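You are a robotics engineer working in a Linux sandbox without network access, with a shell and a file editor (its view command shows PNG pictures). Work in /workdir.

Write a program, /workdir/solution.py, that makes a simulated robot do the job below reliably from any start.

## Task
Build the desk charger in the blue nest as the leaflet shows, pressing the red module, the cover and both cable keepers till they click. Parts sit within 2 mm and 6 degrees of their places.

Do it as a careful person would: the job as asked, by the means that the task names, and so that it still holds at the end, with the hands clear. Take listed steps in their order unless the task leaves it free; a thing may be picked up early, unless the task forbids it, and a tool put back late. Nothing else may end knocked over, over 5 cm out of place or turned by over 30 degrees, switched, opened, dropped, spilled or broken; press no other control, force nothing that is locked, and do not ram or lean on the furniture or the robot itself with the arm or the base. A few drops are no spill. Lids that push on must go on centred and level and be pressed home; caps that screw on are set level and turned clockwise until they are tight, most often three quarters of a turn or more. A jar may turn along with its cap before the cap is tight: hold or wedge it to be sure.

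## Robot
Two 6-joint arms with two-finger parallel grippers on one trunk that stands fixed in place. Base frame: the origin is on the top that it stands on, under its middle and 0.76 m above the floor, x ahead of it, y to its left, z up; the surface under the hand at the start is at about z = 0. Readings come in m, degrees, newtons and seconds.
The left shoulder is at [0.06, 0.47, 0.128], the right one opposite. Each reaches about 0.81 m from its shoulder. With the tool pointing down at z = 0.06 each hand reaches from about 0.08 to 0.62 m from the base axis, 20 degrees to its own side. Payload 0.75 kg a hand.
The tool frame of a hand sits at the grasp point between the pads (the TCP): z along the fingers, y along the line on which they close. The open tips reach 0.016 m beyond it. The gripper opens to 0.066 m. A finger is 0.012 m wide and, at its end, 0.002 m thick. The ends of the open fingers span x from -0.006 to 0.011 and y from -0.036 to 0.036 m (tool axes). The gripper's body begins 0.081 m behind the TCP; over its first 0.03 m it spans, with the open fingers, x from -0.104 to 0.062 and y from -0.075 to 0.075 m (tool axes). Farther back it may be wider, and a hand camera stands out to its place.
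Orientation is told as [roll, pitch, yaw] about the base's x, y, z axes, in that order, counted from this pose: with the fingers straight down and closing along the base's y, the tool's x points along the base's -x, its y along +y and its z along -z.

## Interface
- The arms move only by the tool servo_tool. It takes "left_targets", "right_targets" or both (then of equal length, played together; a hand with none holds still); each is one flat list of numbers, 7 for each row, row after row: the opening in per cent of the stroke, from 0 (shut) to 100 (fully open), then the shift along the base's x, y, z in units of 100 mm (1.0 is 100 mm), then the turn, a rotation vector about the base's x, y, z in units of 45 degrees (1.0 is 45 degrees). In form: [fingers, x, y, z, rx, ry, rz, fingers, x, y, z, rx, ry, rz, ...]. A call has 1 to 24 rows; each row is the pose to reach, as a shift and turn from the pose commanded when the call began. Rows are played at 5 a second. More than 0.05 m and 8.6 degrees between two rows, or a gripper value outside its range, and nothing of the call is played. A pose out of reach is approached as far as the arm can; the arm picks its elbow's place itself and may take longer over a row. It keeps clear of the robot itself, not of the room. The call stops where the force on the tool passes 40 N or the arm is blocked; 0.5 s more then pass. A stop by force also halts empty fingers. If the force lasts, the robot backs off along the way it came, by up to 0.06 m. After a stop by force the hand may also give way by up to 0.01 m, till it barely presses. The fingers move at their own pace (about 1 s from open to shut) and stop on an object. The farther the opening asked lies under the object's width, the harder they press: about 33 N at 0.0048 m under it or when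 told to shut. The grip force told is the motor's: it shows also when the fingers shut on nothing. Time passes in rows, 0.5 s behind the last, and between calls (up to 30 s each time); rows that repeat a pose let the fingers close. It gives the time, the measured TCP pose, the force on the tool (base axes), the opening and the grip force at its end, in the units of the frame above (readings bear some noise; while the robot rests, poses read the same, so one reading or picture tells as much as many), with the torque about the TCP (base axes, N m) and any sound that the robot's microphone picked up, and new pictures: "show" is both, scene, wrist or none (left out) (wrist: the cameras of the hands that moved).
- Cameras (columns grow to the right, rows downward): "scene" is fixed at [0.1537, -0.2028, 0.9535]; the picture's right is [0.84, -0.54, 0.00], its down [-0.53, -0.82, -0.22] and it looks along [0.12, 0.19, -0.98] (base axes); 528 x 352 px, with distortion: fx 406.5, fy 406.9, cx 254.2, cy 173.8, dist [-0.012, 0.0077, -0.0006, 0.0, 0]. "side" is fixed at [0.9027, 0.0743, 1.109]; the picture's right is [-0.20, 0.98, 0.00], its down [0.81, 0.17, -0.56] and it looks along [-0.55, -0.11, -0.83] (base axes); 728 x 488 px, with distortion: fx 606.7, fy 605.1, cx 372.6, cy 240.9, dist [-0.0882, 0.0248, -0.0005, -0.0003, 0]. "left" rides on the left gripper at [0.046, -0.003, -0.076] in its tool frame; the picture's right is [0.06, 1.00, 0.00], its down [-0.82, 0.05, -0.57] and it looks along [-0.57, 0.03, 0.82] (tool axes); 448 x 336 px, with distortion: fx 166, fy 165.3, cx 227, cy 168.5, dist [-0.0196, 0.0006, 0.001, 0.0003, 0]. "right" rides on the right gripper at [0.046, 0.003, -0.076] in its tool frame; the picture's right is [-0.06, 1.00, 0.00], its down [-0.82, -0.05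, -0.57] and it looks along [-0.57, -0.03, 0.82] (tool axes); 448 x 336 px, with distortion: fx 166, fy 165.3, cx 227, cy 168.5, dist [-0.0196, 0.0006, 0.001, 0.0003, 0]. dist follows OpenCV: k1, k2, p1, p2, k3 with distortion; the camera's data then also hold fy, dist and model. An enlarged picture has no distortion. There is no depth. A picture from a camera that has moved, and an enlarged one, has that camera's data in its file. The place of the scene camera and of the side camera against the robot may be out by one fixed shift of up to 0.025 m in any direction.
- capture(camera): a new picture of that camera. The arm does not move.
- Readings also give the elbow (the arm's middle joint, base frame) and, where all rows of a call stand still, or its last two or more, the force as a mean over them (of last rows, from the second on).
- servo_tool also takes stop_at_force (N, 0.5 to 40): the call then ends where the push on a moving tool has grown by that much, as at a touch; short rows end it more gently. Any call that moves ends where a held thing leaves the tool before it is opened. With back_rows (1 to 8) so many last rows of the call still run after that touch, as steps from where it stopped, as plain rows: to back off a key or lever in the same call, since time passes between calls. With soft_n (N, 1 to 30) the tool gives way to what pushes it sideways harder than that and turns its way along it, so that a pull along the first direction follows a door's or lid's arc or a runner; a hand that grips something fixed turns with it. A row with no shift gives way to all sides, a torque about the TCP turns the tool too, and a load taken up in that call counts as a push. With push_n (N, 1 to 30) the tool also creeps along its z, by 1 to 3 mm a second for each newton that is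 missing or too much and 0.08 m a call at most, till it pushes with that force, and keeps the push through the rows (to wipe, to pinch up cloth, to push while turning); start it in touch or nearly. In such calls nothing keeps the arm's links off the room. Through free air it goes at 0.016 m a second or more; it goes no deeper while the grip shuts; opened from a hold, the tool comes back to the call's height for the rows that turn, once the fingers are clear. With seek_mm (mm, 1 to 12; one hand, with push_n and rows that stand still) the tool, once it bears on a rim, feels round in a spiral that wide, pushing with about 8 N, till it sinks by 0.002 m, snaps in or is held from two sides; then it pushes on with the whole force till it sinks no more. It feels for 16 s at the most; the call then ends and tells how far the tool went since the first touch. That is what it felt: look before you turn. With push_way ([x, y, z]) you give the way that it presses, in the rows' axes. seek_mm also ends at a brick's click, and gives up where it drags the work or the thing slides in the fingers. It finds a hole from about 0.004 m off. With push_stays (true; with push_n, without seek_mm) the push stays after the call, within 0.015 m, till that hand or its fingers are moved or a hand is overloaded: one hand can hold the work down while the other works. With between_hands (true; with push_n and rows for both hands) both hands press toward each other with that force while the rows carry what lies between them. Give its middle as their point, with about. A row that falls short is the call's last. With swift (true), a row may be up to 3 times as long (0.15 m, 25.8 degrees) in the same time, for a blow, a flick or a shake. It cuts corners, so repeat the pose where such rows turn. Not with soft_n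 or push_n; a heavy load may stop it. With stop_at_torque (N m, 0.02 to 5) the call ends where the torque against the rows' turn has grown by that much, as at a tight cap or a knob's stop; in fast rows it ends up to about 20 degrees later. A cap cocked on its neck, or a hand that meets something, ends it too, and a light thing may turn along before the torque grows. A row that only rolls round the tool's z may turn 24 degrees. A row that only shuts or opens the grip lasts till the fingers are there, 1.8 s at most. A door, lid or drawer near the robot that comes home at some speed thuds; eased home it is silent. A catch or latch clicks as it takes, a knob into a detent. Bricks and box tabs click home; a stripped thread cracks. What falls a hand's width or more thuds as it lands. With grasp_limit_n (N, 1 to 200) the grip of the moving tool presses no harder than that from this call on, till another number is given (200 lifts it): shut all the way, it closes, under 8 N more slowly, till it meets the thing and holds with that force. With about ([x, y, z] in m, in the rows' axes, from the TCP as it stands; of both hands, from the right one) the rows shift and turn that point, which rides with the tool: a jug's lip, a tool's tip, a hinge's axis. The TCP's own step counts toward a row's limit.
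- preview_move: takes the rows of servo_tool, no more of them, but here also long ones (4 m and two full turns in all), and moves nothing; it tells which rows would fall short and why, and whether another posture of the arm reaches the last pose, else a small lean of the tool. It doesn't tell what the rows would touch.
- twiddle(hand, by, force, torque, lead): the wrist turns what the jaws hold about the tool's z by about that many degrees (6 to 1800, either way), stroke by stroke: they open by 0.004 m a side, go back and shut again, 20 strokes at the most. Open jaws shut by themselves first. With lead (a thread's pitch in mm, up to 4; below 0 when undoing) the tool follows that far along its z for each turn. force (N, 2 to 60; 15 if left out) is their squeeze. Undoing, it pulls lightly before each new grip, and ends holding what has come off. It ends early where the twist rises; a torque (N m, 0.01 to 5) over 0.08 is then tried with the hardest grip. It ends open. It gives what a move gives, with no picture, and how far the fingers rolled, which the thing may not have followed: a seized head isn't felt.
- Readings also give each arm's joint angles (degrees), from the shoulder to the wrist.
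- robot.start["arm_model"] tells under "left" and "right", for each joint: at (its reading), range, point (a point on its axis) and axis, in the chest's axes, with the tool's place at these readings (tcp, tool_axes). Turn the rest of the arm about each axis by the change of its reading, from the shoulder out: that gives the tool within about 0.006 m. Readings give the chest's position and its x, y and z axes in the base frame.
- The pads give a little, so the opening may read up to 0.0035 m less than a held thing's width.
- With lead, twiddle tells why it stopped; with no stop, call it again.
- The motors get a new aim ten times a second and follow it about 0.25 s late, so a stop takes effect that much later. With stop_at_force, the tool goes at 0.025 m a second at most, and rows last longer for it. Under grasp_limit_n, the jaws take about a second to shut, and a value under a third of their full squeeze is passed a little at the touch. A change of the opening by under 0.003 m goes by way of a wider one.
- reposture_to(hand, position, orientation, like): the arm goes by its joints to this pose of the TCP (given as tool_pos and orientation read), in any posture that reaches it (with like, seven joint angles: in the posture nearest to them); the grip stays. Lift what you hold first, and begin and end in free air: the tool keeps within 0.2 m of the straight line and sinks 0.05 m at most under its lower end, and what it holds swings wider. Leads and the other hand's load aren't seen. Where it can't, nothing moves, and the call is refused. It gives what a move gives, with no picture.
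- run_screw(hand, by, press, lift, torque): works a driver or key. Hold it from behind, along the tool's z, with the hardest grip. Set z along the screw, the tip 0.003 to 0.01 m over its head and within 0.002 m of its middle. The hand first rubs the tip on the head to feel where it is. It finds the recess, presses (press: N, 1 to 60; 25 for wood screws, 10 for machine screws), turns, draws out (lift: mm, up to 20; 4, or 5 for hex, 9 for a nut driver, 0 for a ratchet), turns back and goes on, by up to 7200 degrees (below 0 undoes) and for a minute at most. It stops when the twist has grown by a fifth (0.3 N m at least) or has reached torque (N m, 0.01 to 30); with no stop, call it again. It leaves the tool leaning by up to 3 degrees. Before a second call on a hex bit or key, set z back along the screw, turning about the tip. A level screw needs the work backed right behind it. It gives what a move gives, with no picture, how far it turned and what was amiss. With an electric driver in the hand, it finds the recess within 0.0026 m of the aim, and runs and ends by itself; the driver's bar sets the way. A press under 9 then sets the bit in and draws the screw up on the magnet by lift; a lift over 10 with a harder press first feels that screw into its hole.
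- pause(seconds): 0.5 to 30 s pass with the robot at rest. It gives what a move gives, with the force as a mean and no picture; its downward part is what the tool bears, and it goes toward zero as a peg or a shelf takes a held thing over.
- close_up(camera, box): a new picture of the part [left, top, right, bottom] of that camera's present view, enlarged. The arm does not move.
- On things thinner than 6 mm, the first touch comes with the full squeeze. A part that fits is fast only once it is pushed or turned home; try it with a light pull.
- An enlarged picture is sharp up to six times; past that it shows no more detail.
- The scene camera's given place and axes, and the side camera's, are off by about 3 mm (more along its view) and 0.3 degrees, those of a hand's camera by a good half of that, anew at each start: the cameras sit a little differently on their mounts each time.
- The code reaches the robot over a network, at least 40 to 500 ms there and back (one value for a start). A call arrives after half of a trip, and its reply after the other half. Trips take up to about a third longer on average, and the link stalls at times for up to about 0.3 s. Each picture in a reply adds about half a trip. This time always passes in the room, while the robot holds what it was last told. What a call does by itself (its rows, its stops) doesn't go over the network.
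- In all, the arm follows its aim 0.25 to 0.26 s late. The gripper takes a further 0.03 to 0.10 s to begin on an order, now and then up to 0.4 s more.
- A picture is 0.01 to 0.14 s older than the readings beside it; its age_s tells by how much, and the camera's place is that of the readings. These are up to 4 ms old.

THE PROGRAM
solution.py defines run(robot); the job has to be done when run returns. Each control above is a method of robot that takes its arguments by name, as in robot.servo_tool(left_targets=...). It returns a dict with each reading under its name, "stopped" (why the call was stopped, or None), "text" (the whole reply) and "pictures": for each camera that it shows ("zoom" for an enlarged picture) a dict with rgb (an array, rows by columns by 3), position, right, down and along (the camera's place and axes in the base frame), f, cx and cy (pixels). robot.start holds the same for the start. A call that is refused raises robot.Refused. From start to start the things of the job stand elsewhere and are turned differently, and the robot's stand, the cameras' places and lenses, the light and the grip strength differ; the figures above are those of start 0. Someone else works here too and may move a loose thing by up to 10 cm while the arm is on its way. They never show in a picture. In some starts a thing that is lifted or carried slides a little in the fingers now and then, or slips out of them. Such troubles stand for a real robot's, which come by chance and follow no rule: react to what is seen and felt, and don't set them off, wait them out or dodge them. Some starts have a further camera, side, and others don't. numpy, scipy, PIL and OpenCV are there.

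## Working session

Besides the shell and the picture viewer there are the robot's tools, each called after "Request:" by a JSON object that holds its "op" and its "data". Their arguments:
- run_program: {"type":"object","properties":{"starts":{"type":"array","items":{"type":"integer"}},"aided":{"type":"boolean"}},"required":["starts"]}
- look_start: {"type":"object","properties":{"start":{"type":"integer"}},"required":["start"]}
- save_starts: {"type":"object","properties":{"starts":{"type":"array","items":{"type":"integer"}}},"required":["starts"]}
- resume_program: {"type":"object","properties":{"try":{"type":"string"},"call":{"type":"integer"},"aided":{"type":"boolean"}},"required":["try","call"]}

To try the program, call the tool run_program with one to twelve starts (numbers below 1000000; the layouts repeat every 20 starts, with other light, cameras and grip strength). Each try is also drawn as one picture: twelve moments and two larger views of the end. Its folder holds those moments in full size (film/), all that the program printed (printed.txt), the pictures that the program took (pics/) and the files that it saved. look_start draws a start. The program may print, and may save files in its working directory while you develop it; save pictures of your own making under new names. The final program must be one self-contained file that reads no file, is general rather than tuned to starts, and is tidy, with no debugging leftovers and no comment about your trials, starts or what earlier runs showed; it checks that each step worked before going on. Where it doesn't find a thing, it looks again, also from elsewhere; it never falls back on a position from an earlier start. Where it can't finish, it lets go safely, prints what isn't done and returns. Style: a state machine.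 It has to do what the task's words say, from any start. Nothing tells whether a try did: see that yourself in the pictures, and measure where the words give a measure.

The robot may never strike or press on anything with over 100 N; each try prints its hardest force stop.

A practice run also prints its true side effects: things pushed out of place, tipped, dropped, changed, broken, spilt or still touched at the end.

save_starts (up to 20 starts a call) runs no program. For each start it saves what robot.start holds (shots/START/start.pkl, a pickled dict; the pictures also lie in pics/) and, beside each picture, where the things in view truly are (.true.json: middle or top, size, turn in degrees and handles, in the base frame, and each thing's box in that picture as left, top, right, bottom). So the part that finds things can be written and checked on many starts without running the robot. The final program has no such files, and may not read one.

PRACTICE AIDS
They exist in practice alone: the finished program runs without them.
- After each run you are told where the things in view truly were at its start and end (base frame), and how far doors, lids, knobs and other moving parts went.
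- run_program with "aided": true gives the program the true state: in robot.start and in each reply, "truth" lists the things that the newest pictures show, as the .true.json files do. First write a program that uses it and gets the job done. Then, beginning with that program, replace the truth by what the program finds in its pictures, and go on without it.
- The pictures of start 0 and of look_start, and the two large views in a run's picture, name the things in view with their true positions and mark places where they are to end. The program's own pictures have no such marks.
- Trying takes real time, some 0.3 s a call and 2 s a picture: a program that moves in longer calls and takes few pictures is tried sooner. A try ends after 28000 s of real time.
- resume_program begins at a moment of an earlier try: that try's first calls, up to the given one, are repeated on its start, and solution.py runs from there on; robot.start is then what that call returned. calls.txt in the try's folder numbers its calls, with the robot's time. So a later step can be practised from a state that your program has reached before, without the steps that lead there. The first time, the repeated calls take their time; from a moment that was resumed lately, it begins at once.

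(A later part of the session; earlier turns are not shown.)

```bash
cd /workdir; cat src/c_parts.py src/d_fit.py
```

```text
# ---------------------------------------------------------------- the things of the job

SIDES = (-1, 1)
NEST_FLOOR, TRAY_TOP = 16.0, 12.0


def nest_solids():
    return [box(80, 45, (0, 12), 'steel', fillet=0.4), box(68.8, 39.5, (12, 20.55), 'navy', 4.2, fillet=0.4),
            box(58.55, 31.4, (NEST_FLOOR, 20.55), None, 7)]


def tray_solids():
    return [box(175, 100, (0, TRAY_TOP), 'steel', 8, fillet=0.5)]


def housing_solids():
    solids = [box(56, 29, (0, 20), 'white', 4.9, fillet=0.5), box(53.2, 26.15, (6, 20), None, 2.7),
              box(39.4, 26.15, (2.5, 6), None), box((-56, -53.2), 11.05, (6, 20), None)]
    for s in SIDES:
        solids += [box((53.2, 56), (4.55 * s, 21.45 * s), (6, 20), None), box(34.9, (15.9 * s, 22.2 * s), (2.5, 6), 'white')]
    return solids + [lathe(31 * s, -18, [(1.95, 6), (1.95, 10), (0.5, 15)], 'white', 12) for s in SIDES]


def board_solids():
    holes = [(-31, -18, 2.4), (31, -18, 2.4), (27, 4, 2.4), (-1, -10, 1.45), (-1, 10, 1.45)]
    chips = [(-16, 18, 3, 1.5, 'black'), (21, -12, 2, 2, 'black'), (-18, -18, 2.5, 2, 'black'),
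             (12, 18, 0.85, 1.5, 'gold'), (29, -9, 0.8, 1.5, 'gold'), (-10, -18, 0.8, 1.5, 'gold')]
    solids = [box(36, 23, (0, 1.6), 'green', 2.1)]
    solids += [box((x - a, x + a), (y - a, y + a), (0, 1.6), None) for x, y, a in holes]
    solids += [box((x - a, x + a), (y - b, y + b), (1.6, 2.2), colour) for x, y, a, b, colour in chips]
    solids += [box((-28.9, -13.1), (5.4 * s, 10.9 * s), (1.6, 20.85), 'yellow', fillet=1) for s in SIDES]
    solids += [box((-31.85, -10.15), 5.4, (1.6, 21.25), 'black'), box((9.5, 16.5), 11.95, (1.6, 6.55), 'black'),
               box((11.62, 14.38), 9.55, (1.6, 6.55), None)]
    for x in (-31, 22, 31):
        solids += [lathe(x, 18, [(3.75, 1.6), (3.75, 12.8)], 'black', 16, fillet=0.5),
                   lathe(x, 18, [(2.95, 12.5), (2.95, 12.8)], 'metal', 16, paint=True)]
    return solids


def guide_solids():
    return [lathe(0, 0, [(6, 3.9), (6, 26)], 'mint', 24, fillet=0.4), lathe(0, 0, [(0.65, 0), (1.85, 2.7), (1.85, 3.9)], 'mint', 12),
            lathe(0, 0, [(2.5, 26), (2.5, 27.6), (0.85, 32)], 'mint', 12)]


def cooler_solids():
    fins = [box((1.35 * s, 5 * s), (y - 0.73, y + 0.73), (4, 26), 'metal') for s in SIDES for y in np.linspace(-14.27, 14.27, 7)]
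    return [box(1.35, 15, (4, 26), 'metal')] + fins + [lathe(0, 10 * s, [(0.2, 0), (1, 2.3), (1, 4)], 'metal', 10) for s in SIDES]


def module_solids():
    return [box(2.95, 13, (18.1, 22), 'red', fillet=0.4), box(0.8, 13, (4.5, 18.1), 'red'), box(0.8, 9.1, (0, 4.5), 'gold')] + [
        box((0.8 * s, 2.7 * s), 8, (4.7, 16.8), 'black') for s in SIDES]


def block_solids(colour, half):
    return [box((-9.05, 3.92), half, (0, 21), colour, fillet=0.3), box((3.92, 7.7), half - 2.37, (0, 21), colour),
            box((7.7, 9.05), half, (0, 21), colour, fillet=0.3)] + [
        box((-8.2, -4.47), (3.17 * s, 4.95 * s), (20.7, 21), 'gold', paint=True) for s in SIDES]


def cover_solids():
    solids = [box(56, 29, (6.2, 18), 'white', 5.1, fillet=0.6), box(53.2, 26.15, (6.2, 15.6), None, 2.7),
              box((-56, -53.2), 11.05, (6.2, 13.3), None), box((23.7, 30.3), (0.7, 7.3), (15.6, 18), None)]
    solids += [box((53.2, 56), (4.55 * s, 21.45 * s), (6.2, 13.3), None) for s in SIDES]
    solids += [box(30, (24.2 * s, 25.8 * s), (0, 15.6), 'white') for s in SIDES]
    return solids + [box((x - 2.65, x + 2.65), 5.2, (15.6, 18), None) for x in (-32, -8)]


def keeper_solids():
    return [box(7, 13, (2.95, 16), 'grey', 3.05, fillet=0.3), box(2.25, 4.9, (0, 2.95), 'grey', fillet=0.4),
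            box(7, 0.96, (12, 16), None), loft([(circle(0, 12, 2.5, 14), x) for x in (-7, 7)], None, axis=0)]


def finger_solids(s):
    return [loft([(outline((-2.2, 7.9), (0.1 * s, 1.7 * s)), 16), (outline((-21.3, 17.9), (5.4 * s, 24.7 * s)), -36)], 'black')]


class Kind:
    """What is known about one sort of thing, in its own frame; z is up when it is fitted.

    rests: its axes that may point up when it lies loose.
    stands: those on which it may be put down on the way.
    turns: how many times it looks the same in a full turn about z.
    faces: for each axis along which the fingers may close, the width and the flat
        patches (u0, u1, v0, v1) in the two other axes.
    anchors: the points that the fingers may aim at.
    """

    def __init__(self, solids, spacing, cell, rests=(Z,), stands=(Z,), turns=1, faces=None, anchors=(), squeeze=15):
        self.solids, self.spacing, self.cell = solids, spacing, cell
        self.rests, self.stands, self.faces, self.anchors, self.squeeze = rests, stands, faces, anchors, squeeze
        self.twins = np.array([turn(Z, 360 * k / turns) for k in range(turns)])

    def model(self):
        return Model(self.solids, self.spacing, self.cell)

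    def resting(self, R, place, floor):
        """The pose that has this rotation, its middle over the place and its lowest point on the floor."""
        middle = R @ self.model.middle
        return pose(R, (place[0] - middle[0], place[1] - middle[1], floor - (self.model.hull @ R[2]).min()))


def block_kind(colour, half):
    sides = (Z, X, -X, Y, -Y, -Z)
    return Kind(block_solids(colour, half), 1.0, 0.4, sides, sides, anchors=[(0, 0, 10.5)],
                faces={0: (18.1, [(-half, half, 0, 21)]), 1: (2 * half, [(-9, 4, 0, 21), (7.7, 9, 0, 21)]), 2: (21, [(-9, 9, -half, half)])})


NEST = Kind(nest_solids(), 2.5, 0.7, turns=2)
TRAY = Kind(tray_solids(), 3.0, 2.0, turns=2)
FINGERS = {s: Kind(finger_solids(s), 1.2, 0.7) for s in SIDES}
HOUSING = Kind(housing_solids(), 2.0, 0.6, faces={1: (58, [(-50, 50, 0, 20)])}, anchors=[(0, 0, 10)])
BOARD = Kind(board_solids(), 1.5, 0.5, faces={1: (21.8, [(-28.5, -13.5, 2, 20.5)])}, anchors=[(-20, 0, 11)], squeeze=20)
GUIDE = Kind(guide_solids(), 1.0, 0.4, (Z, X), (X,), 24, {1: (12, [(-4, 4, 4, 26)])}, [(0, 0, 17)])
COOLER = Kind(cooler_solids(), 1.2, 0.3, (X, Z, Y, -Z), (X, Y, -Z), 2,
              {0: (10, [(-15, 15, 4, 26)]), 1: (30, [(-5, 5, 4, 26)])}, [(0, 0, 17)])
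MODULE = Kind(module_solids(), 1.0, 0.3, (X, Z, -Z), (X,), 2,
              {1: (26, [(-3, 3, 18, 22), (-1, 1, 4.5, 18)])}, [(0, 0, 15), (0, 0, 18)])
INLET, ORANGE_PORT, BLUE_PORT = block_kind('black', 13), block_kind('orange', 10.5), block_kind('blue', 10.5)
COVER = Kind(cover_solids(), 2.0, 0.6, faces={1: (58, [(-50, 50, 6.2, 18)])}, anchors=[(0, 0, 11)])
KEEPER = Kind(keeper_solids(), 1.0, 0.4, (Z, X, Y, -Z), (Z, X, Y, -Z), 2,
              {0: (14, [(-10, 10, 3, 16)]), 1: (26, [(-4.5, 4.5, 3, 16)])}, [(0, 0, 9.5)])

# The leaflet's steps. seat is the part's pose in its base, sink how far it goes down after it
# first meets the base, and press the spots, in its own frame, that are pushed till it clicks.
Step = collections.namedtuple('Step', 'name kind base seat sink press', defaults=[()])
STEPS = [
    Step('lower housing', HOUSING, 'nest', shift(0, 0, NEST_FLOOR), 4.6),
    Step('main board', BOARD, 'lower housing', shift(0, 0, 6), 9),
    Step('light guide', GUIDE, 'main board', shift(27, 4, -2.3), 3.9),
    Step('cooling block', COOLER, 'main board', shift(-1, 0, -2.4), 4),
    Step('red module', MODULE, 'main board', shift(13, 0, 2), 4.5, [(0, 0, 22)]),
    Step('mains inlet', INLET, 'lower housing', shift(-48.8, 0, 6) @ turn(Z, 180), 14),
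    Step('orange port block', ORANGE_PORT, 'lower housing', shift(48.8, -13, 6), 14),
    Step('blue port block', BLUE_PORT, 'lower housing', shift(48.8, 13, 6), 14),
    Step('top cover', COVER, 'lower housing', shift(0, 0, 13.8), 6.2, [(5, 0, 18)]),
    Step('first cable keeper', KEEPER, 'top cover', shift(-8, 0, 15.05), 2.95, [(0, 0, 16)]),
    Step('second cable keeper', KEEPER, 'top cover', shift(-32, 0, 15.05), 2.95, [(0, 0, 16)]),
]


# ---------------------------------------------------------------- pictures and pose fitting

def camera_pose(picture):
    u, _, vt = np.linalg.svd(np.c_[picture['right'], picture['down'], picture['along']])
    return pose(u @ vt, np.array(picture['position']) * 1000)


class View:
    """An undistorted picture, the pose of its camera, and the things that may stand in the way."""

    def __init__(self, picture, camera, blockers=()):
        self.rgb = cv2.GaussianBlur(picture['rgb'].astype(np.float32), (0, 0), 0.8)
        self.f, self.centre = picture['f'], np.array([picture['cx'], picture['cy']])
        self.shape = np.array(self.rgb.shape[1::-1])
        self.camera, self.blockers = camera, list(blockers)
        self.dx = cv2.Scharr(self.rgb, cv2.CV_32F, 1, 0, scale=1 / 32)
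        self.dy = cv2.Scharr(self.rgb, cv2.CV_32F, 0, 1, scale=1 / 32)

    def project(self, points):
        local = apply(inv(self.camera), points)
        depth = np.maximum(local[..., 2:], 1.0)
        return local[..., :2] / depth * self.f + self.centre, depth[..., 0]

    def ray(self, pixels):
        pixels = np.asarray(pixels, float)
        return unit(np.insert((pixels - self.centre) / self.f, 2, 1.0, axis=-1) @ self.camera[:3, :3].T)

    def on_level(self, pixels, height):
        ray = self.ray(pixels)
        return self.camera[:3, 3] + ray * ((height - self.camera[2, 3]) / np.minimum(ray[..., 2:], -0.05))

    def inside(self, pixels, margin=3):
        return ((pixels > margin) & (pixels < self.shape - 1 - margin)).all(-1)

    def free(self, points):
        """Which points lie in the picture and behind none of the blockers."""
        free = self.inside(self.project(points)[0])
        for model, T in self.blockers:
            back = inv(T)
            free[free] = ~model.hides(apply(back, points[free]), apply(back, self.camera[:3, 3]))
        return free

    def sample(self, image, pixels):
        flat = pixels.reshape(-1, pixels.shape[-2], 2).astype(np.float32)
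        values = cv2.remap(image, flat, None, cv2.INTER_LINEAR, borderMode=cv2.BORDER_REPLICATE)
        return values.reshape(*pixels.shape[:-1], -1)


class Contour:
    """The edges of a model that show in one view."""

    def __init__(self, view, model, T, most=500):
        self.view, self.model = view, model
        index, points, rim, outward = model.edges_seen(apply(inv(T), view.camera[:3, 3]))
        keep = np.flatnonzero(view.free(apply(T, points + 0.5 * outward)))
        self.share, self.thinning = len(keep) / max(len(points), 1), max(len(keep) / most, 1)
        keep = keep[np.linspace(0, len(keep) - 1, min(most, len(keep))).astype(int)]
        self.index, self.points, self.rim, self.outward = index[keep], points[keep], rim[keep], outward[keep]

    def lay(self, T):
        """Projects the edges; slope tells how far each one moves across itself for a step of the pose."""
        view, world = self.view, apply(T, self.points)
        self.pixels, depth = view.project(world)
        along = view.project(world + 0.1 * self.model.along[self.index] @ T[:3, :3].T)[0] - self.pixels
        self.scale = view.f / depth
        self.weight = np.minimum(np.linalg.norm(along, axis=1) * 10 / self.scale, 1) * self.model.length[self.index]
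        self.length = self.weight.sum() * self.thinning
        self.weight /= max(self.weight.mean(), 1e-9)
        self.across = unit(along) @ [[0, 1], [-1, 0]]
        out = view.project(world + 0.1 * self.outward @ T[:3, :3].T)[0] - self.pixels
        self.across *= np.where((out * self.across).sum(1) < 0, -1, 1)[:, None]
        local = np.c_[self.across, -(self.across * (self.pixels - view.centre)).sum(1) / view.f] * self.scale[:, None]
        push = local @ view.camera[:3, :3].T
        self.slope = np.c_[push, np.radians(np.cross(world - T[:3, 3], push))]

    def search(self, reach):
        """Finds the picture's edges on short lines across the model's."""
        steps = np.arange(-reach, reach + 1.0)
        lines = self.pixels[:, None] + self.across[:, None] * steps[:, None]
        dx, dy = self.view.sample(self.view.dx, lines), self.view.sample(self.view.dy, lines)
        a, b = self.across[:, None, :1].astype(np.float32), self.across[:, None, 1:].astype(np.float32)
        across, along = ((dx * a + dy * b) ** 2).sum(2), ((dy * a - dx * b) ** 2).sum(2)
        size = np.sqrt(across)
        low, mid, high = size[:, :-2], size[:, 1:-1], size[:, 2:]
        peak = (mid > low) & (mid >= high)
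        self.offset = steps[1:-1] + peak * 0.5 * (high - low) / np.maximum(2 * mid - low - high, 1e-6)
        sharp = (across / (across + along + 1e-6))[:, 1:-1] ** 6
        self.strength = peak * sharp * mid ** 2 / (mid ** 2 + 3.5 ** 2)
        self.pull = self.strength * np.sqrt(np.minimum(mid, 40) / 10 + 0.2)

    def residual(self, moved, width):
        miss = self.offset - moved[:, None]
        vote = self.pull * np.exp(-0.5 * (miss / width) ** 2)
        total = vote.sum(1)
        return (vote * miss).sum(1) / (total + 1e-9), self.weight * total / (total + 0.25)

    def support(self, width=1.2):
        return (self.strength * np.exp(-0.5 * (self.offset / width) ** 2)).max(1)


def fit(model, T, views, widths=(5, 3, 1.6, 1.0), prior=None, most=500):
    """Moves a pose till the model's edges lie on the pictures'.

    widths: how far off, in pixels, an edge may be in each round.
    prior: a pose and the 6x6 information that holds the result near it.
    Returns the pose, the share of edges found, and the information in the pictures.
    """
    info, contours = np.zeros((6, 6)), []
    for width in widths:
        contours = [c for c in (Contour(view, model, T, most) for view in views) if len(c.index) > 5]
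        if not contours:
            return T, 0.0, info
        for c in contours:
            c.lay(T)
            c.search(int(3 * width) + 2)
        step = np.zeros(6)
        for _ in range(5):
            info, force = np.zeros((6, 6)), np.zeros(6)
            for c in contours:
                miss, weight = c.residual(c.slope @ step, width)
                weight = weight * min(1.0, 60 / len(miss)) / (0.5 * width) ** 2
                info += (c.slope.T * weight) @ c.slope
                force += c.slope.T @ (weight * miss)
            stiffness = info + 0.02 * np.eye(6)
            if prior is not None:
                stiffness, force = stiffness + prior[1], force + prior[1] @ (gap(prior[0], T) - step)
            step += np.linalg.solve(stiffness, force)
        T = nudged(T, step)
    for c in contours:
        c.lay(T)
        c.search(4)
    found = sum(c.support() @ c.weight for c in contours) / sum(c.weight.sum() for c in contours)
    return T, float(found), info


class Matcher:
    """Slides a model's edges over a shrunken picture."""

    BINS = 12

    def __init__(self, view, zoom, slack=1.0):
        self.view, self.zoom = view, min(zoom, 1.0)
        small = cv2.resize(view.rgb, None, fx=self.zoom, fy=self.zoom, interpolation=cv2.INTER_AREA)
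        small = cv2.GaussianBlur(small, (0, 0), 0.6)
        dx, dy = cv2.Scharr(small, cv2.CV_32F, 1, 0, scale=1 / 32), cv2.Scharr(small, cv2.CV_32F, 0, 1, scale=1 / 32)
        xx, xy, yy = (dx * dx).sum(2), (dx * dy).sum(2), (dy * dy).sum(2)
        size = np.sqrt(xx + yy)
        size *= size > 0.6 * cv2.dilate(size, np.ones((3, 3)))
        strength, heading = size ** 2 / (size ** 2 + 6.0 ** 2), np.arctan2(2 * xy, xx - yy)
        self.pad = max(small.shape[:2]) // 2
        self.maps = []
        for k in range(self.BINS):
            match = strength * (0.5 + 0.5 * np.cos(heading - 2 * np.pi * k / self.BINS)) ** 8
            match = cv2.GaussianBlur(cv2.dilate(match, np.ones((3, 3))), (0, 0), 0.8 * slack)
            match -= 0.6 * cv2.blur(match, (15, 15))
            self.maps.append(cv2.copyMakeBorder(match, *[self.pad] * 4, cv2.BORDER_CONSTANT, value=0.1))

    def scores(self, model, T, reach):
        """The score for each shift of up to reach pixels, and the first shift of that table."""
        view = self.view
        index, points, _, _ = model.edges_seen(apply(inv(T), view.camera[:3, 3]))
        world = apply(T, points)
        pixels = view.project(world)[0]
        along = view.project(world + model.along[index] @ T[:3, :3].T * model.length[index, None])[0] - pixels
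        run = np.cumsum(np.linalg.norm(along, axis=1))
        pick = np.searchsorted(run, (np.arange(90) + 0.5) / 90 * run[-1])
        bins = np.round((np.arctan2(along[pick, 1], along[pick, 0]) / np.pi + 0.5) * self.BINS).astype(int) % self.BINS
        spots = np.round((pixels[pick] + 0.5) * self.zoom - 0.5).astype(int) + self.pad
        reach = int(reach * self.zoom)
        first = np.maximum(-reach, -spots.min(0))
        count = np.minimum(reach + 1, np.array(self.maps[0].shape[::-1]) - spots.max(0)) - first
        if (count < 1).any():
            return np.zeros((1, 1)), np.zeros(2)
        total = np.zeros(count[::-1], np.float32)
        for k, (u, v) in zip(bins, spots + first):
            total += self.maps[k][v:v + count[1], u:u + count[0]]
        return total / len(pick), first

    def best(self, model, T, reach):
        """The best score, and the pose moved there on its level."""
        table, first = self.scores(model, T, reach)
        v, u = np.unravel_index(table.argmax(), table.shape)
        middle = apply(T, model.middle)
        moved = self.view.on_level(self.view.project(middle)[0] + (first + (u, v)) / self.zoom, middle[2])
        return float(table[v, u]), shift(*(moved - middle)) @ T
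```

```bash
cd /workdir; cat src/e_find.py src/f_arm.py src/g_belief.py
```

```text
# ---------------------------------------------------------------- recognising things

# For each colour: its hue and how far that may be off, and its ranges of saturation and value.
SHADES = {
    'black': (0, 180, 0.0, 0.3, 0.0, 0.36), 'grey': (0, 180, 0.0, 0.2, 0.14, 0.68), 'metal': (0, 180, 0.0, 0.24, 0.12, 1.0),
    'steel': (0, 180, 0.0, 0.24, 0.33, 1.0), 'white': (0, 180, 0.0, 0.24, 0.5, 1.0),
    'blue': (219, 12, 0.3, 1.0, 0.15, 1.0), 'navy': (223, 12, 0.28, 1.0, 0.15, 0.85), 'red': (0, 10, 0.35, 1.0, 0.15, 1.0),
    'orange': (24, 8, 0.5, 1.0, 0.2, 1.0), 'gold': (42, 14, 0.25, 1.0, 0.3, 1.0), 'yellow': (53, 10, 0.38, 1.0, 0.2, 1.0),
    'green': (134, 18, 0.2, 1.0, 0.1, 0.9), 'mint': (124, 16, 0.27, 0.6, 0.3, 1.0),
}


def likeness(rgb, colour):
    """How well each pixel, in an array of rows, suits the colour: 0 to 1."""
    hue, off, s0, s1, v0, v1 = SHADES[colour]
    h, s, v = np.moveaxis(cv2.cvtColor(rgb / np.float32(255), cv2.COLOR_RGB2HSV), -1, 0)
    miss = np.maximum.reduce([(np.abs((h - hue + 180) % 360 - 180) - off) / 10, (s0 - s) / 0.1,
                              (s - s1) / 0.1 * np.minimum(v / 0.25, 1) ** 2, (v0 - v) / 0.1, (v - v1) / 0.1])
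    return np.clip(1 - miss, 0, 1)


def colour_match(view, model, T):
    """The share of the visible surface that has the right colour, and a bonus for each colour seen."""
    eye = apply(inv(T), view.camera[:3, 3])
    index = model.faces_seen(eye)
    index = index[view.free(apply(T, model.skin[index]))]
    if len(index) < 5:
        return 0.0, 0.0
    rgb = view.sample(view.rgb, view.project(apply(T, model.skin[index]))[0][None])
    weight = (model.skin_normal[index] * unit(eye - model.skin[index])).sum(1)
    total, bonus = 0.0, 0.0
    for k, colour in enumerate(model.colours):
        mine = model.skin_colour[index] == k
        if mine.any():
            match = likeness(rgb[:, mine], colour)[0] @ weight[mine]
            total += match
            bonus += (match / weight[mine].sum() - 0.5) * min(1.0, weight[mine].sum() / 4)
    return total / weight.sum(), bonus


class Sighting:
    """A pose of a thing, and how well one picture bears it out."""

    def __init__(self, view, model, T):
        self.T, self.support, self.colour, self.score = T, 0.0, 0.0, -9.0
        contour = Contour(view, model, T, 700)
        self.share = contour.share
        if len(contour.index) > 5:
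            contour.lay(T)
            contour.search(4)
            self.support = contour.support() @ contour.weight / contour.weight.sum()
            self.colour, bonus = colour_match(view, model, T)
            self.score = (self.support - 0.3) * np.sqrt(contour.length / (5 * model.size)) + 0.5 * (self.colour - 1) + 0.1 * bonus


def lying_ways(kind, step, rests=None):
    """The distinct rotations in which the thing may rest on a level surface."""
    ways = []
    for up in kind.rests if rests is None else rests:
        period = 360 / len(kind.twins) if abs(up[2]) > 0.5 else 360
        ways += [rot(Z * yaw) @ aligning(up, Z) for yaw in np.arange(0, period, step)]
    return ways


def twin_near(kind, T, near):
    """Of the poses in which the thing looks the same as in T, the one nearest to another."""
    return min((T @ twin for twin in kind.twins), key=lambda U: angle(U @ inv(near)))


def distinct(kind, poses, most):
    kept = []
    for T in poses:
        middle = apply(T, kind.model.middle)
        if all(np.linalg.norm(middle - apply(U, kind.model.middle)) > 0.25 * kind.model.size
               or angle(twin_near(kind, T, U) @ inv(U)) > 17 for U in kept):
            kept.append(T)
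        if len(kept) == most:
            break
    return kept


def recognise(view, kind, place, floors, reach):
    """The likeliest poses of a thing whose middle is within reach of a place, best first."""
    model = kind.model
    scale = view.f / view.project(np.array([place[0], place[1], max(floors)]))[1]
    matcher = Matcher(view, 80 / (scale * model.size))
    widths = [w for w in (14, 9, 6, 4, 2.5, 1.6) if w < 0.04 * scale * model.size] + [1.0]

    def matched(poses, span, most):
        ranked = sorted((matcher.best(model, T, span * scale) for T in poses), key=lambda found: -found[0])
        return distinct(kind, [T for _, T in ranked], most)

    def fitted(poses):
        hold = np.diag([0.02, 0.02, 0.05, 0.02, 0.02, 0.01])
        return [Sighting(view, model, fit(model, T, [view], widths, (T, hold), 300)[0]) for T in poses]

    flat = matched([kind.resting(R, place, floor) for R in lying_ways(kind, 10) for floor in floors], reach, 8)
    found = fitted(flat)
    if max(s.support for s in found) < 0.72:
        leaning = [kind.resting(rot(rot(Z * way) @ X * lean) @ T[:3, :3], apply(T, model.middle), min(floors))
                   for T in flat[:4] for way in range(0, 360, 45) for lean in (17, 34)]
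        found += fitted(matched(leaning, 0.25 * model.size, 5))
    found.sort(key=lambda s: -s.score)
    kept = distinct(kind, [s.T for s in found], 5)
    return [s for s in found if any(s.T is T for T in kept)]


# ---------------------------------------------------------------- the arms

class Trouble(Exception):
    """Something did not go as planned."""


class Arm:
    """One arm: its kinematics, what is known of its errors, and its moves.

    The joints are the heading, the upper arm's lean, the elbow's bend, and the wrist's roll,
    pitch and roll. Goals are true poses of the tool.
    """

    UPPER, FORE, HAND, STROKE = 305.94, 300.0, 199.7, 66.0
    LOW, HIGH = np.array([-155, -84, 19, -120, 15, -167]), np.array([155, 77, 158, 120, 120, 167])
    # The error of the readings: a fixed part for each joint, two sags, and a part that changes with posture.
    SPREAD = np.array([0.8, 0.8, 0.6, 3.0, 1.2, 3.0, 0.3, 0.3, 0.03, 0.04, 0.05, 0.1, 0.1, 0.12])
    PASSING = slice(8, 14)

    def __init__(self, robot, side):
        self.robot, self.side, self.sign = robot, side, 1 if side == 'right' else -1
        self.shoulder = np.array([60.0, -470.0 * self.sign, 128.1])
        self.error, self.slot, self.calibrated = np.zeros(14), None, False
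        self.droop, self.friction = np.zeros(6), np.array([0.27, 0.7, 0.3, 0.1, 0.22, 0.27])
        self.take(robot.start)
        self.command, self.opening, self.noted = self.reading, self.STROKE, self.joints
        picture = robot.start['pictures'][side]
        self.mount = inv(self.reading) @ camera_pose(picture)
        self.camera = Camera(side, picture, self.mount, self)

    def forward(self, q):
        q = np.moveaxis(np.asarray(q, float), -1, 0)
        waist = spin(Z, q[0])
        upper, fore = waist @ spin(Y, q[1]), waist @ spin(Y, q[1] + q[2])
        R = fore @ spin(Z, q[3]) @ spin(Y, q[4]) @ spin(Z, q[5])
        return pose(R, self.shoulder + upper[..., 2] * self.UPPER + fore[..., 2] * self.FORE + R[..., 2] * self.HAND)

    def inverse(self, T):
        x, y, z = np.moveaxis(T[..., :3, 3] - T[..., :3, 2] * self.HAND - self.shoulder, -1, 0)
        bend = np.arccos(np.clip((x * x + y * y + z * z - self.UPPER ** 2 - self.FORE ** 2) / (2 * self.UPPER * self.FORE), -1, 1))
        lean = np.arctan2(np.hypot(x, y), z) - np.arctan2(self.FORE * np.sin(bend), self.UPPER + self.FORE * np.cos(bend))
        heading, lean, bend = np.degrees([np.arctan2(y, x), lean, bend])
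        M = np.swapaxes(spin(Z, heading) @ spin(Y, lean + bend), -1, -2) @ T[..., :3, :3]
        wrist = np.arctan2(M[..., 1, 2], M[..., 0, 2]), np.arccos(np.clip(M[..., 2, 2], -1, 1)), np.arctan2(M[..., 2, 1], -M[..., 2, 0])
        return np.stack([heading, lean, bend, *np.degrees(wrist)], -1)

    @staticmethod
    def loads(q):
        """How hard the arm's weight pulls on the shoulder and on the elbow, about 1 at full stretch."""
        upper, fore = np.sin(np.radians(q[..., 1])), np.sin(np.radians(q[..., 1] + q[..., 2]))
        return 0.65 * upper + 0.45 * fore, fore

    def terms(self, q):
        """The matrix that turns the error's parts into errors of the joints."""
        B = np.zeros(q.shape + (14,))
        B[..., :6] = B[..., self.PASSING] = np.eye(6)
        B[..., 1, 6], B[..., 2, 7] = self.loads(q)
        return B

    def true_pose(self, q):
        return self.forward(q + self.terms(q) @ self.error)

    @property
    def pose(self):
        return self.true_pose(self.joints)

    def aim(self, T):
        """The joint readings at which the tool truly has this pose."""
        q = self.inverse(T)
        return q - self.terms(q) @ self.error

    def fingers(self):
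        return [Thing(FINGERS[s], shift(0, s * self.width / 2, 0), self) for s in SIDES]

    def slope(self):
        """How the tool's pose depends on the error's parts."""
        q = self.joints + self.terms(self.joints) @ self.error
        here = self.forward(q)
        return np.array([gap(T, here) for T in self.forward(q + 0.01 * np.eye(6))]).T * 100 @ self.terms(q)

    def correct(self, step):
        self.error = self.error + step

    def strain(self, T):
        """A cost for coming near the joints' limits; infinite beyond them."""
        q = self.aim(T)
        room = np.minimum(q - self.LOW, self.HIGH - q)
        cost = (np.clip(1 - room / (10, 10, 22, 50, 12, 14), 0, 1) ** 2).sum(-1)
        return np.where((room > 0).all(-1), cost, np.inf)

    def take(self, reply):
        def value(name):
            return np.array(reply[f'{self.side}_{name}'], float)

        self.note(pose(Rotation.from_euler('xyz', value('orientation'), degrees=True).as_matrix() @ DOWN, value('tool_pos') * 1000))
        self.width, self.force, self.text = float(value('grip_width')) * 1000, value('ft_force'), reply['text']

    def note(self, reading):
        self.reading, self.joints = reading, self.inverse(reading)

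    def offset(self, q):
        """By how much the command has to exceed the joint readings for the arm to stay there."""
        shoulder, elbow = self.loads(q)
        return self.droop + np.multiply.outer(shoulder, (0, -1.3, 0, 0, 0, 0)) + np.multiply.outer(elbow, (0, 0, -0.6, 0, 0, 0))

    def play(self, commands, **options):
        """Runs through commanded poses. Returns why it was stopped, or None."""
        for first in range(0, len(commands), 20):
            chunk = commands[first:first + 20]
            rows = [np.r_[100 * self.opening / self.STROKE, gap(T, self.command) / (100, 100, 100, 45, 45, 45)] for T in chunk]
            reply = self.robot.servo_tool(**{f'{self.side}_targets': np.ravel(rows).tolist()}, **options)
            self.take(reply)
            self.command = chunk[-1]
            if reply['stopped']:
                self.command = self.reading
                return reply['stopped']
        return None

    def follow(self, way, free=True, **options):
        """Moves through joint readings, leading each joint by its friction, and learns from where it ends."""
        way = np.array(way)
        sense = np.clip(np.diff(way, axis=0, prepend=[self.joints]) / 0.02, -1, 1)
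        leading = way + sense * self.friction
        aims = np.vstack([leading, leading[-1], way[-1]]) + self.offset(np.vstack([way, way[-1], way[-1]]))
        commands, last = [], self.inverse(self.command)
        for q in aims:
            for count in itertools.count(1):
                poses = self.forward(np.linspace(last, q, count + 1))
                if all(np.linalg.norm(A[:3, 3] - B[:3, 3]) < 42 and angle(A @ inv(B)) < 8 for A, B in zip(poses, poses[1:])):
                    break
            commands += list(poses[1:])
            last = q
        stopped = self.play(commands, **options)
        if free and stopped:
            raise Trouble(f'the {self.side} hand met something on its way')
        if free:
            miss = np.clip(way[-1] - self.joints, -0.5, 0.5)
            self.droop += 0.25 * miss
            self.friction = np.clip(self.friction + 0.08 * miss * sense[-1], 0.03, 1.2)
        return stopped

    def glide(self, goal, stride=8.0, free=True, **options):
        """Moves the tool along a straight line, stride mm in each row."""
        start = self.pose
        step = gap(goal, start)
        count = int(max(np.linalg.norm(step[:3]) / stride, np.linalg.norm(step[3:]) / 5)) + 1
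        return self.follow(self.aim(np.array([nudged(start, step * k / count) for k in range(1, count + 1)])), free, **options)

    def settle(self, goal, tolerance, tries=4):
        """Nudges the tool till it is within the tolerances along the base's axes."""
        for _ in range(tries):
            if (np.abs(gap(goal, self.pose)[:3]) < tolerance).all():
                return
            self.glide(goal)

    def seek(self, way, force, width):
        """Pushes the tool along the way, feeling round for a hole."""
        stopped = self.play([self.command] * 3, push_n=force, seek_mm=width, push_way=way.tolist())
        self.command = self.reading
        return stopped

    def grip(self, opening, **options):
        self.opening = float(np.clip(opening, 0, self.STROKE))
        self.play([self.command] * 3, **options)

    def anchor(self):
        """Makes the commanded pose a known one again; the hand has to be in free air."""
        T = self.forward(self.joints + self.offset(self.joints))
        orientation = Rotation.from_matrix(T[:3, :3] @ DOWN).as_euler('xyz', degrees=True)
        self.take(self.robot.reposture_to(hand=self.side, position=(T[:3, 3] / 1000).tolist(), orientation=orientation.tolist()))
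        self.command = T

    def folded(self, heading):
        """The joints with the hand drawn in, this far round from straight ahead towards the other arm."""
        R = rot(Z * heading * self.sign)
        return self.inverse(pose(R @ DOWN, R @ (200, 0, 0) + self.shoulder * (1, 1, 0) + (0, 0, 200)))


# ---------------------------------------------------------------- what is believed about the room

class Thing:
    """A part, a fixture or a camera. Its local pose is in the base frame, or in its holder's tool frame."""

    def __init__(self, kind, local, holder=None):
        self.kind, self.local, self.holder, self.slot = kind, local, holder, None

    @property
    def pose(self):
        return self.holder.pose @ self.local if self.holder else self.local

    @property
    def middle(self):
        return apply(self.pose, self.kind.model.middle)

    def correct(self, step):
        self.local = nudged(self.local, step)


class Camera(Thing):
    def __init__(self, name, picture, local, holder=None):
        super().__init__(None, local, holder)
        self.name, self.f, self.centre = name, picture['f'], np.array([picture['cx'], picture['cy']])
        self.shape = np.array(picture['rgb'].shape[1::-1])

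    def close_up(self, robot, point, field):
        """An enlarged picture of a field that wide, in mm, round a point."""
        local = apply(inv(self.pose), point)
        size = self.shape * np.clip(field / local[2] * self.f / self.shape[1], 1 / 6, 1)
        corner = np.clip(local[:2] / local[2] * self.f + self.centre - size / 2, 0, self.shape - size)
        return robot.close_up(camera=self.name, box=np.r_[corner, corner + size].tolist())['pictures']['zoom']


WORLD = Thing(None, np.eye(4))


class Belief:
    """A Kalman filter over the arms' errors and the poses of the cameras and things."""

    def __init__(self):
        self.members, self.P = [], np.zeros((0, 0))

    def admit(self, member, spread):
        """Takes in an arm or thing, or forgets what was known of it, with these standard deviations."""
        if member.slot is None:
            member.slot = slice(len(self.P), len(self.P) + len(spread))
            self.members.append(member)
            self.P = np.pad(self.P, (0, len(spread)))
        self.P[member.slot], self.P[:, member.slot] = 0, 0
        self.P[member.slot, member.slot] = np.diag(np.square(spread))

    def slope(self, thing, point):
        """How the thing's motion at a point, in the base's axes, depends on the state."""
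        J = np.zeros((6, len(self.P)))
        tool = thing.holder.pose if thing.holder else np.eye(4)
        if thing.slot:
            J[:, thing.slot] = lever(point - (tool @ thing.local)[:3, 3]) @ both(tool)
        if thing.holder:
            J[:, thing.holder.slot] = lever(point - tool[:3, 3]) @ thing.holder.slope()
        return J

    def doubt(self, thing, other):
        """The covariance of the thing's pose against the other's, in the base's axes."""
        point = thing.pose[:3, 3]
        H = self.slope(thing, point) - self.slope(other, point)
        return H @ self.P @ H.T

    def relate(self, thing, other, T, info):
        """Takes in that the thing has pose T if the other is where it is believed to be."""
        start = other.pose
        relative, moved = inv(start) @ T, np.zeros(len(self.P))
        for _ in range(3):
            now, frame = thing.pose, other.pose
            axes = both(start @ inv(frame))
            H = axes @ (self.slope(thing, now[:3, 3]) - self.slope(other, now[:3, 3]))
            gain = self.P @ H.T @ np.linalg.solve(np.eye(6) + info @ H @ self.P @ H.T, info)
            step = gain @ (axes @ gap(frame @ relative, now) + H @ moved) - moved
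            for member in self.members:
                member.correct(step[member.slot])
            moved += step
            if np.abs(step).max() < 0.3:
                break
        self.P -= gain @ H @ self.P
        self.P = (self.P + self.P.T) / 2

    def assume(self, thing, other, T, spread):
        """As relate, with a standard deviation for each of the other's axes."""
        axes = both(other.pose)
        self.relate(thing, other, T, axes @ np.diag(1 / np.square(spread)) @ axes.T)

    def loosen(self, things, spread):
        """Allows that the things have moved together by about that much."""
        G = np.zeros((len(self.P), 6))
        centre = apply(things[0].local, things[0].kind.model.middle)
        for thing in things:
            G[thing.slot] = lever(thing.local[:3, 3] - centre) * spread
        self.P += G @ G.T

    def age(self, arm):
        """Lets the part of the arm's error that changes with posture fade as the arm moves."""
        kept = np.exp(-np.linalg.norm(arm.joints - arm.noted) / 60)
        rows = np.arange(len(self.P))[arm.slot][arm.PASSING]
        arm.error[arm.PASSING] *= kept
        self.P[rows] *= kept
        self.P[:, rows] *= kept
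        self.P[rows, rows] += (1 - kept ** 2) * arm.SPREAD[arm.PASSING] ** 2
        arm.noted = arm.joints

    def hand(self, thing, holder):
        """Passes a thing to an arm, or with None to the room."""
        self.age(holder or thing.holder)
        T = thing.pose
        before = self.slope(thing, T[:3, 3])
        thing.holder, thing.local = holder, inv(holder.pose) @ T if holder else T
        after = self.slope(thing, T[:3, 3])
        own = after[:, thing.slot].copy()
        after[:, thing.slot] = 0
        A = np.eye(len(self.P))
        A[thing.slot] = np.linalg.solve(own, before - after)
        self.P = A @ self.P @ A.T

    def sight(self, view, camera, thing, slack=np.zeros(6)):
        """Finds a thing in a view near where it is believed to be, or within the slack of that.

        Returns its pose, the share of its edges found and the information in them.
        """
        model, T = thing.kind.model, thing.pose
        scale = view.f / view.project(thing.middle)[1]
        axes = both(thing.holder.pose if thing.holder else np.eye(4))
        doubt = self.doubt(thing, camera) + axes @ np.diag(np.square(slack)) @ axes.T
        ray = unit(thing.middle - view.camera[:3, 3])
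        across = np.eye(3) - np.outer(ray, ray)
        blur = scale * np.sqrt(np.trace(across @ doubt[:3, :3] @ across) / 2 + np.trace(doubt[3:, 3:]) * (0.004 * model.size) ** 2)
        prior = T, np.linalg.inv(6 * doubt + np.diag([0.04, 0.04, 0.04, 0.1, 0.1, 0.1]))
        widest = min(max(1.3 * blur, 2.6), max(0.04 * scale * model.size, 4))
        if blur > widest:
            T = Matcher(view, 110 / (scale * model.size)).best(model, T, 3 * blur)[1]
        return fit(model, T, [view], [w for w in (14, 9, 6, 4, 2.5, 1.6, 1.0) if w < widest], prior)

    def surprise(self, thing, other, T, info):
        """How far a measured pose is from the believed one, in standard deviations."""
        miss = gap(T, thing.pose)
        return float(np.sqrt(abs(miss @ np.linalg.solve(np.eye(6) + info @ self.doubt(thing, other), info @ miss))))


def tempered(info, model, T, eye):
    """The information of a fit, less what is lost because the model is not exact."""
    middle = apply(T, model.middle)
    ray = middle - eye
    floor = np.zeros((6, 6))
    floor[:3, :3] = (0.1 ** 2 + (0.0005 * np.linalg.norm(ray)) ** 2) * np.eye(3) + np.outer(ray, ray) * (0.25 / model.size) ** 2
    floor[3:, 3:] = (np.eye(3) - 0.7 * np.outer(unit(ray), unit(ray))) * (30 / model.size) ** 2
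    floor = lever(T[:3, 3] - middle) @ floor @ lever(T[:3, 3] - middle).T
    return np.linalg.solve(np.eye(6) + info @ floor, info)
```

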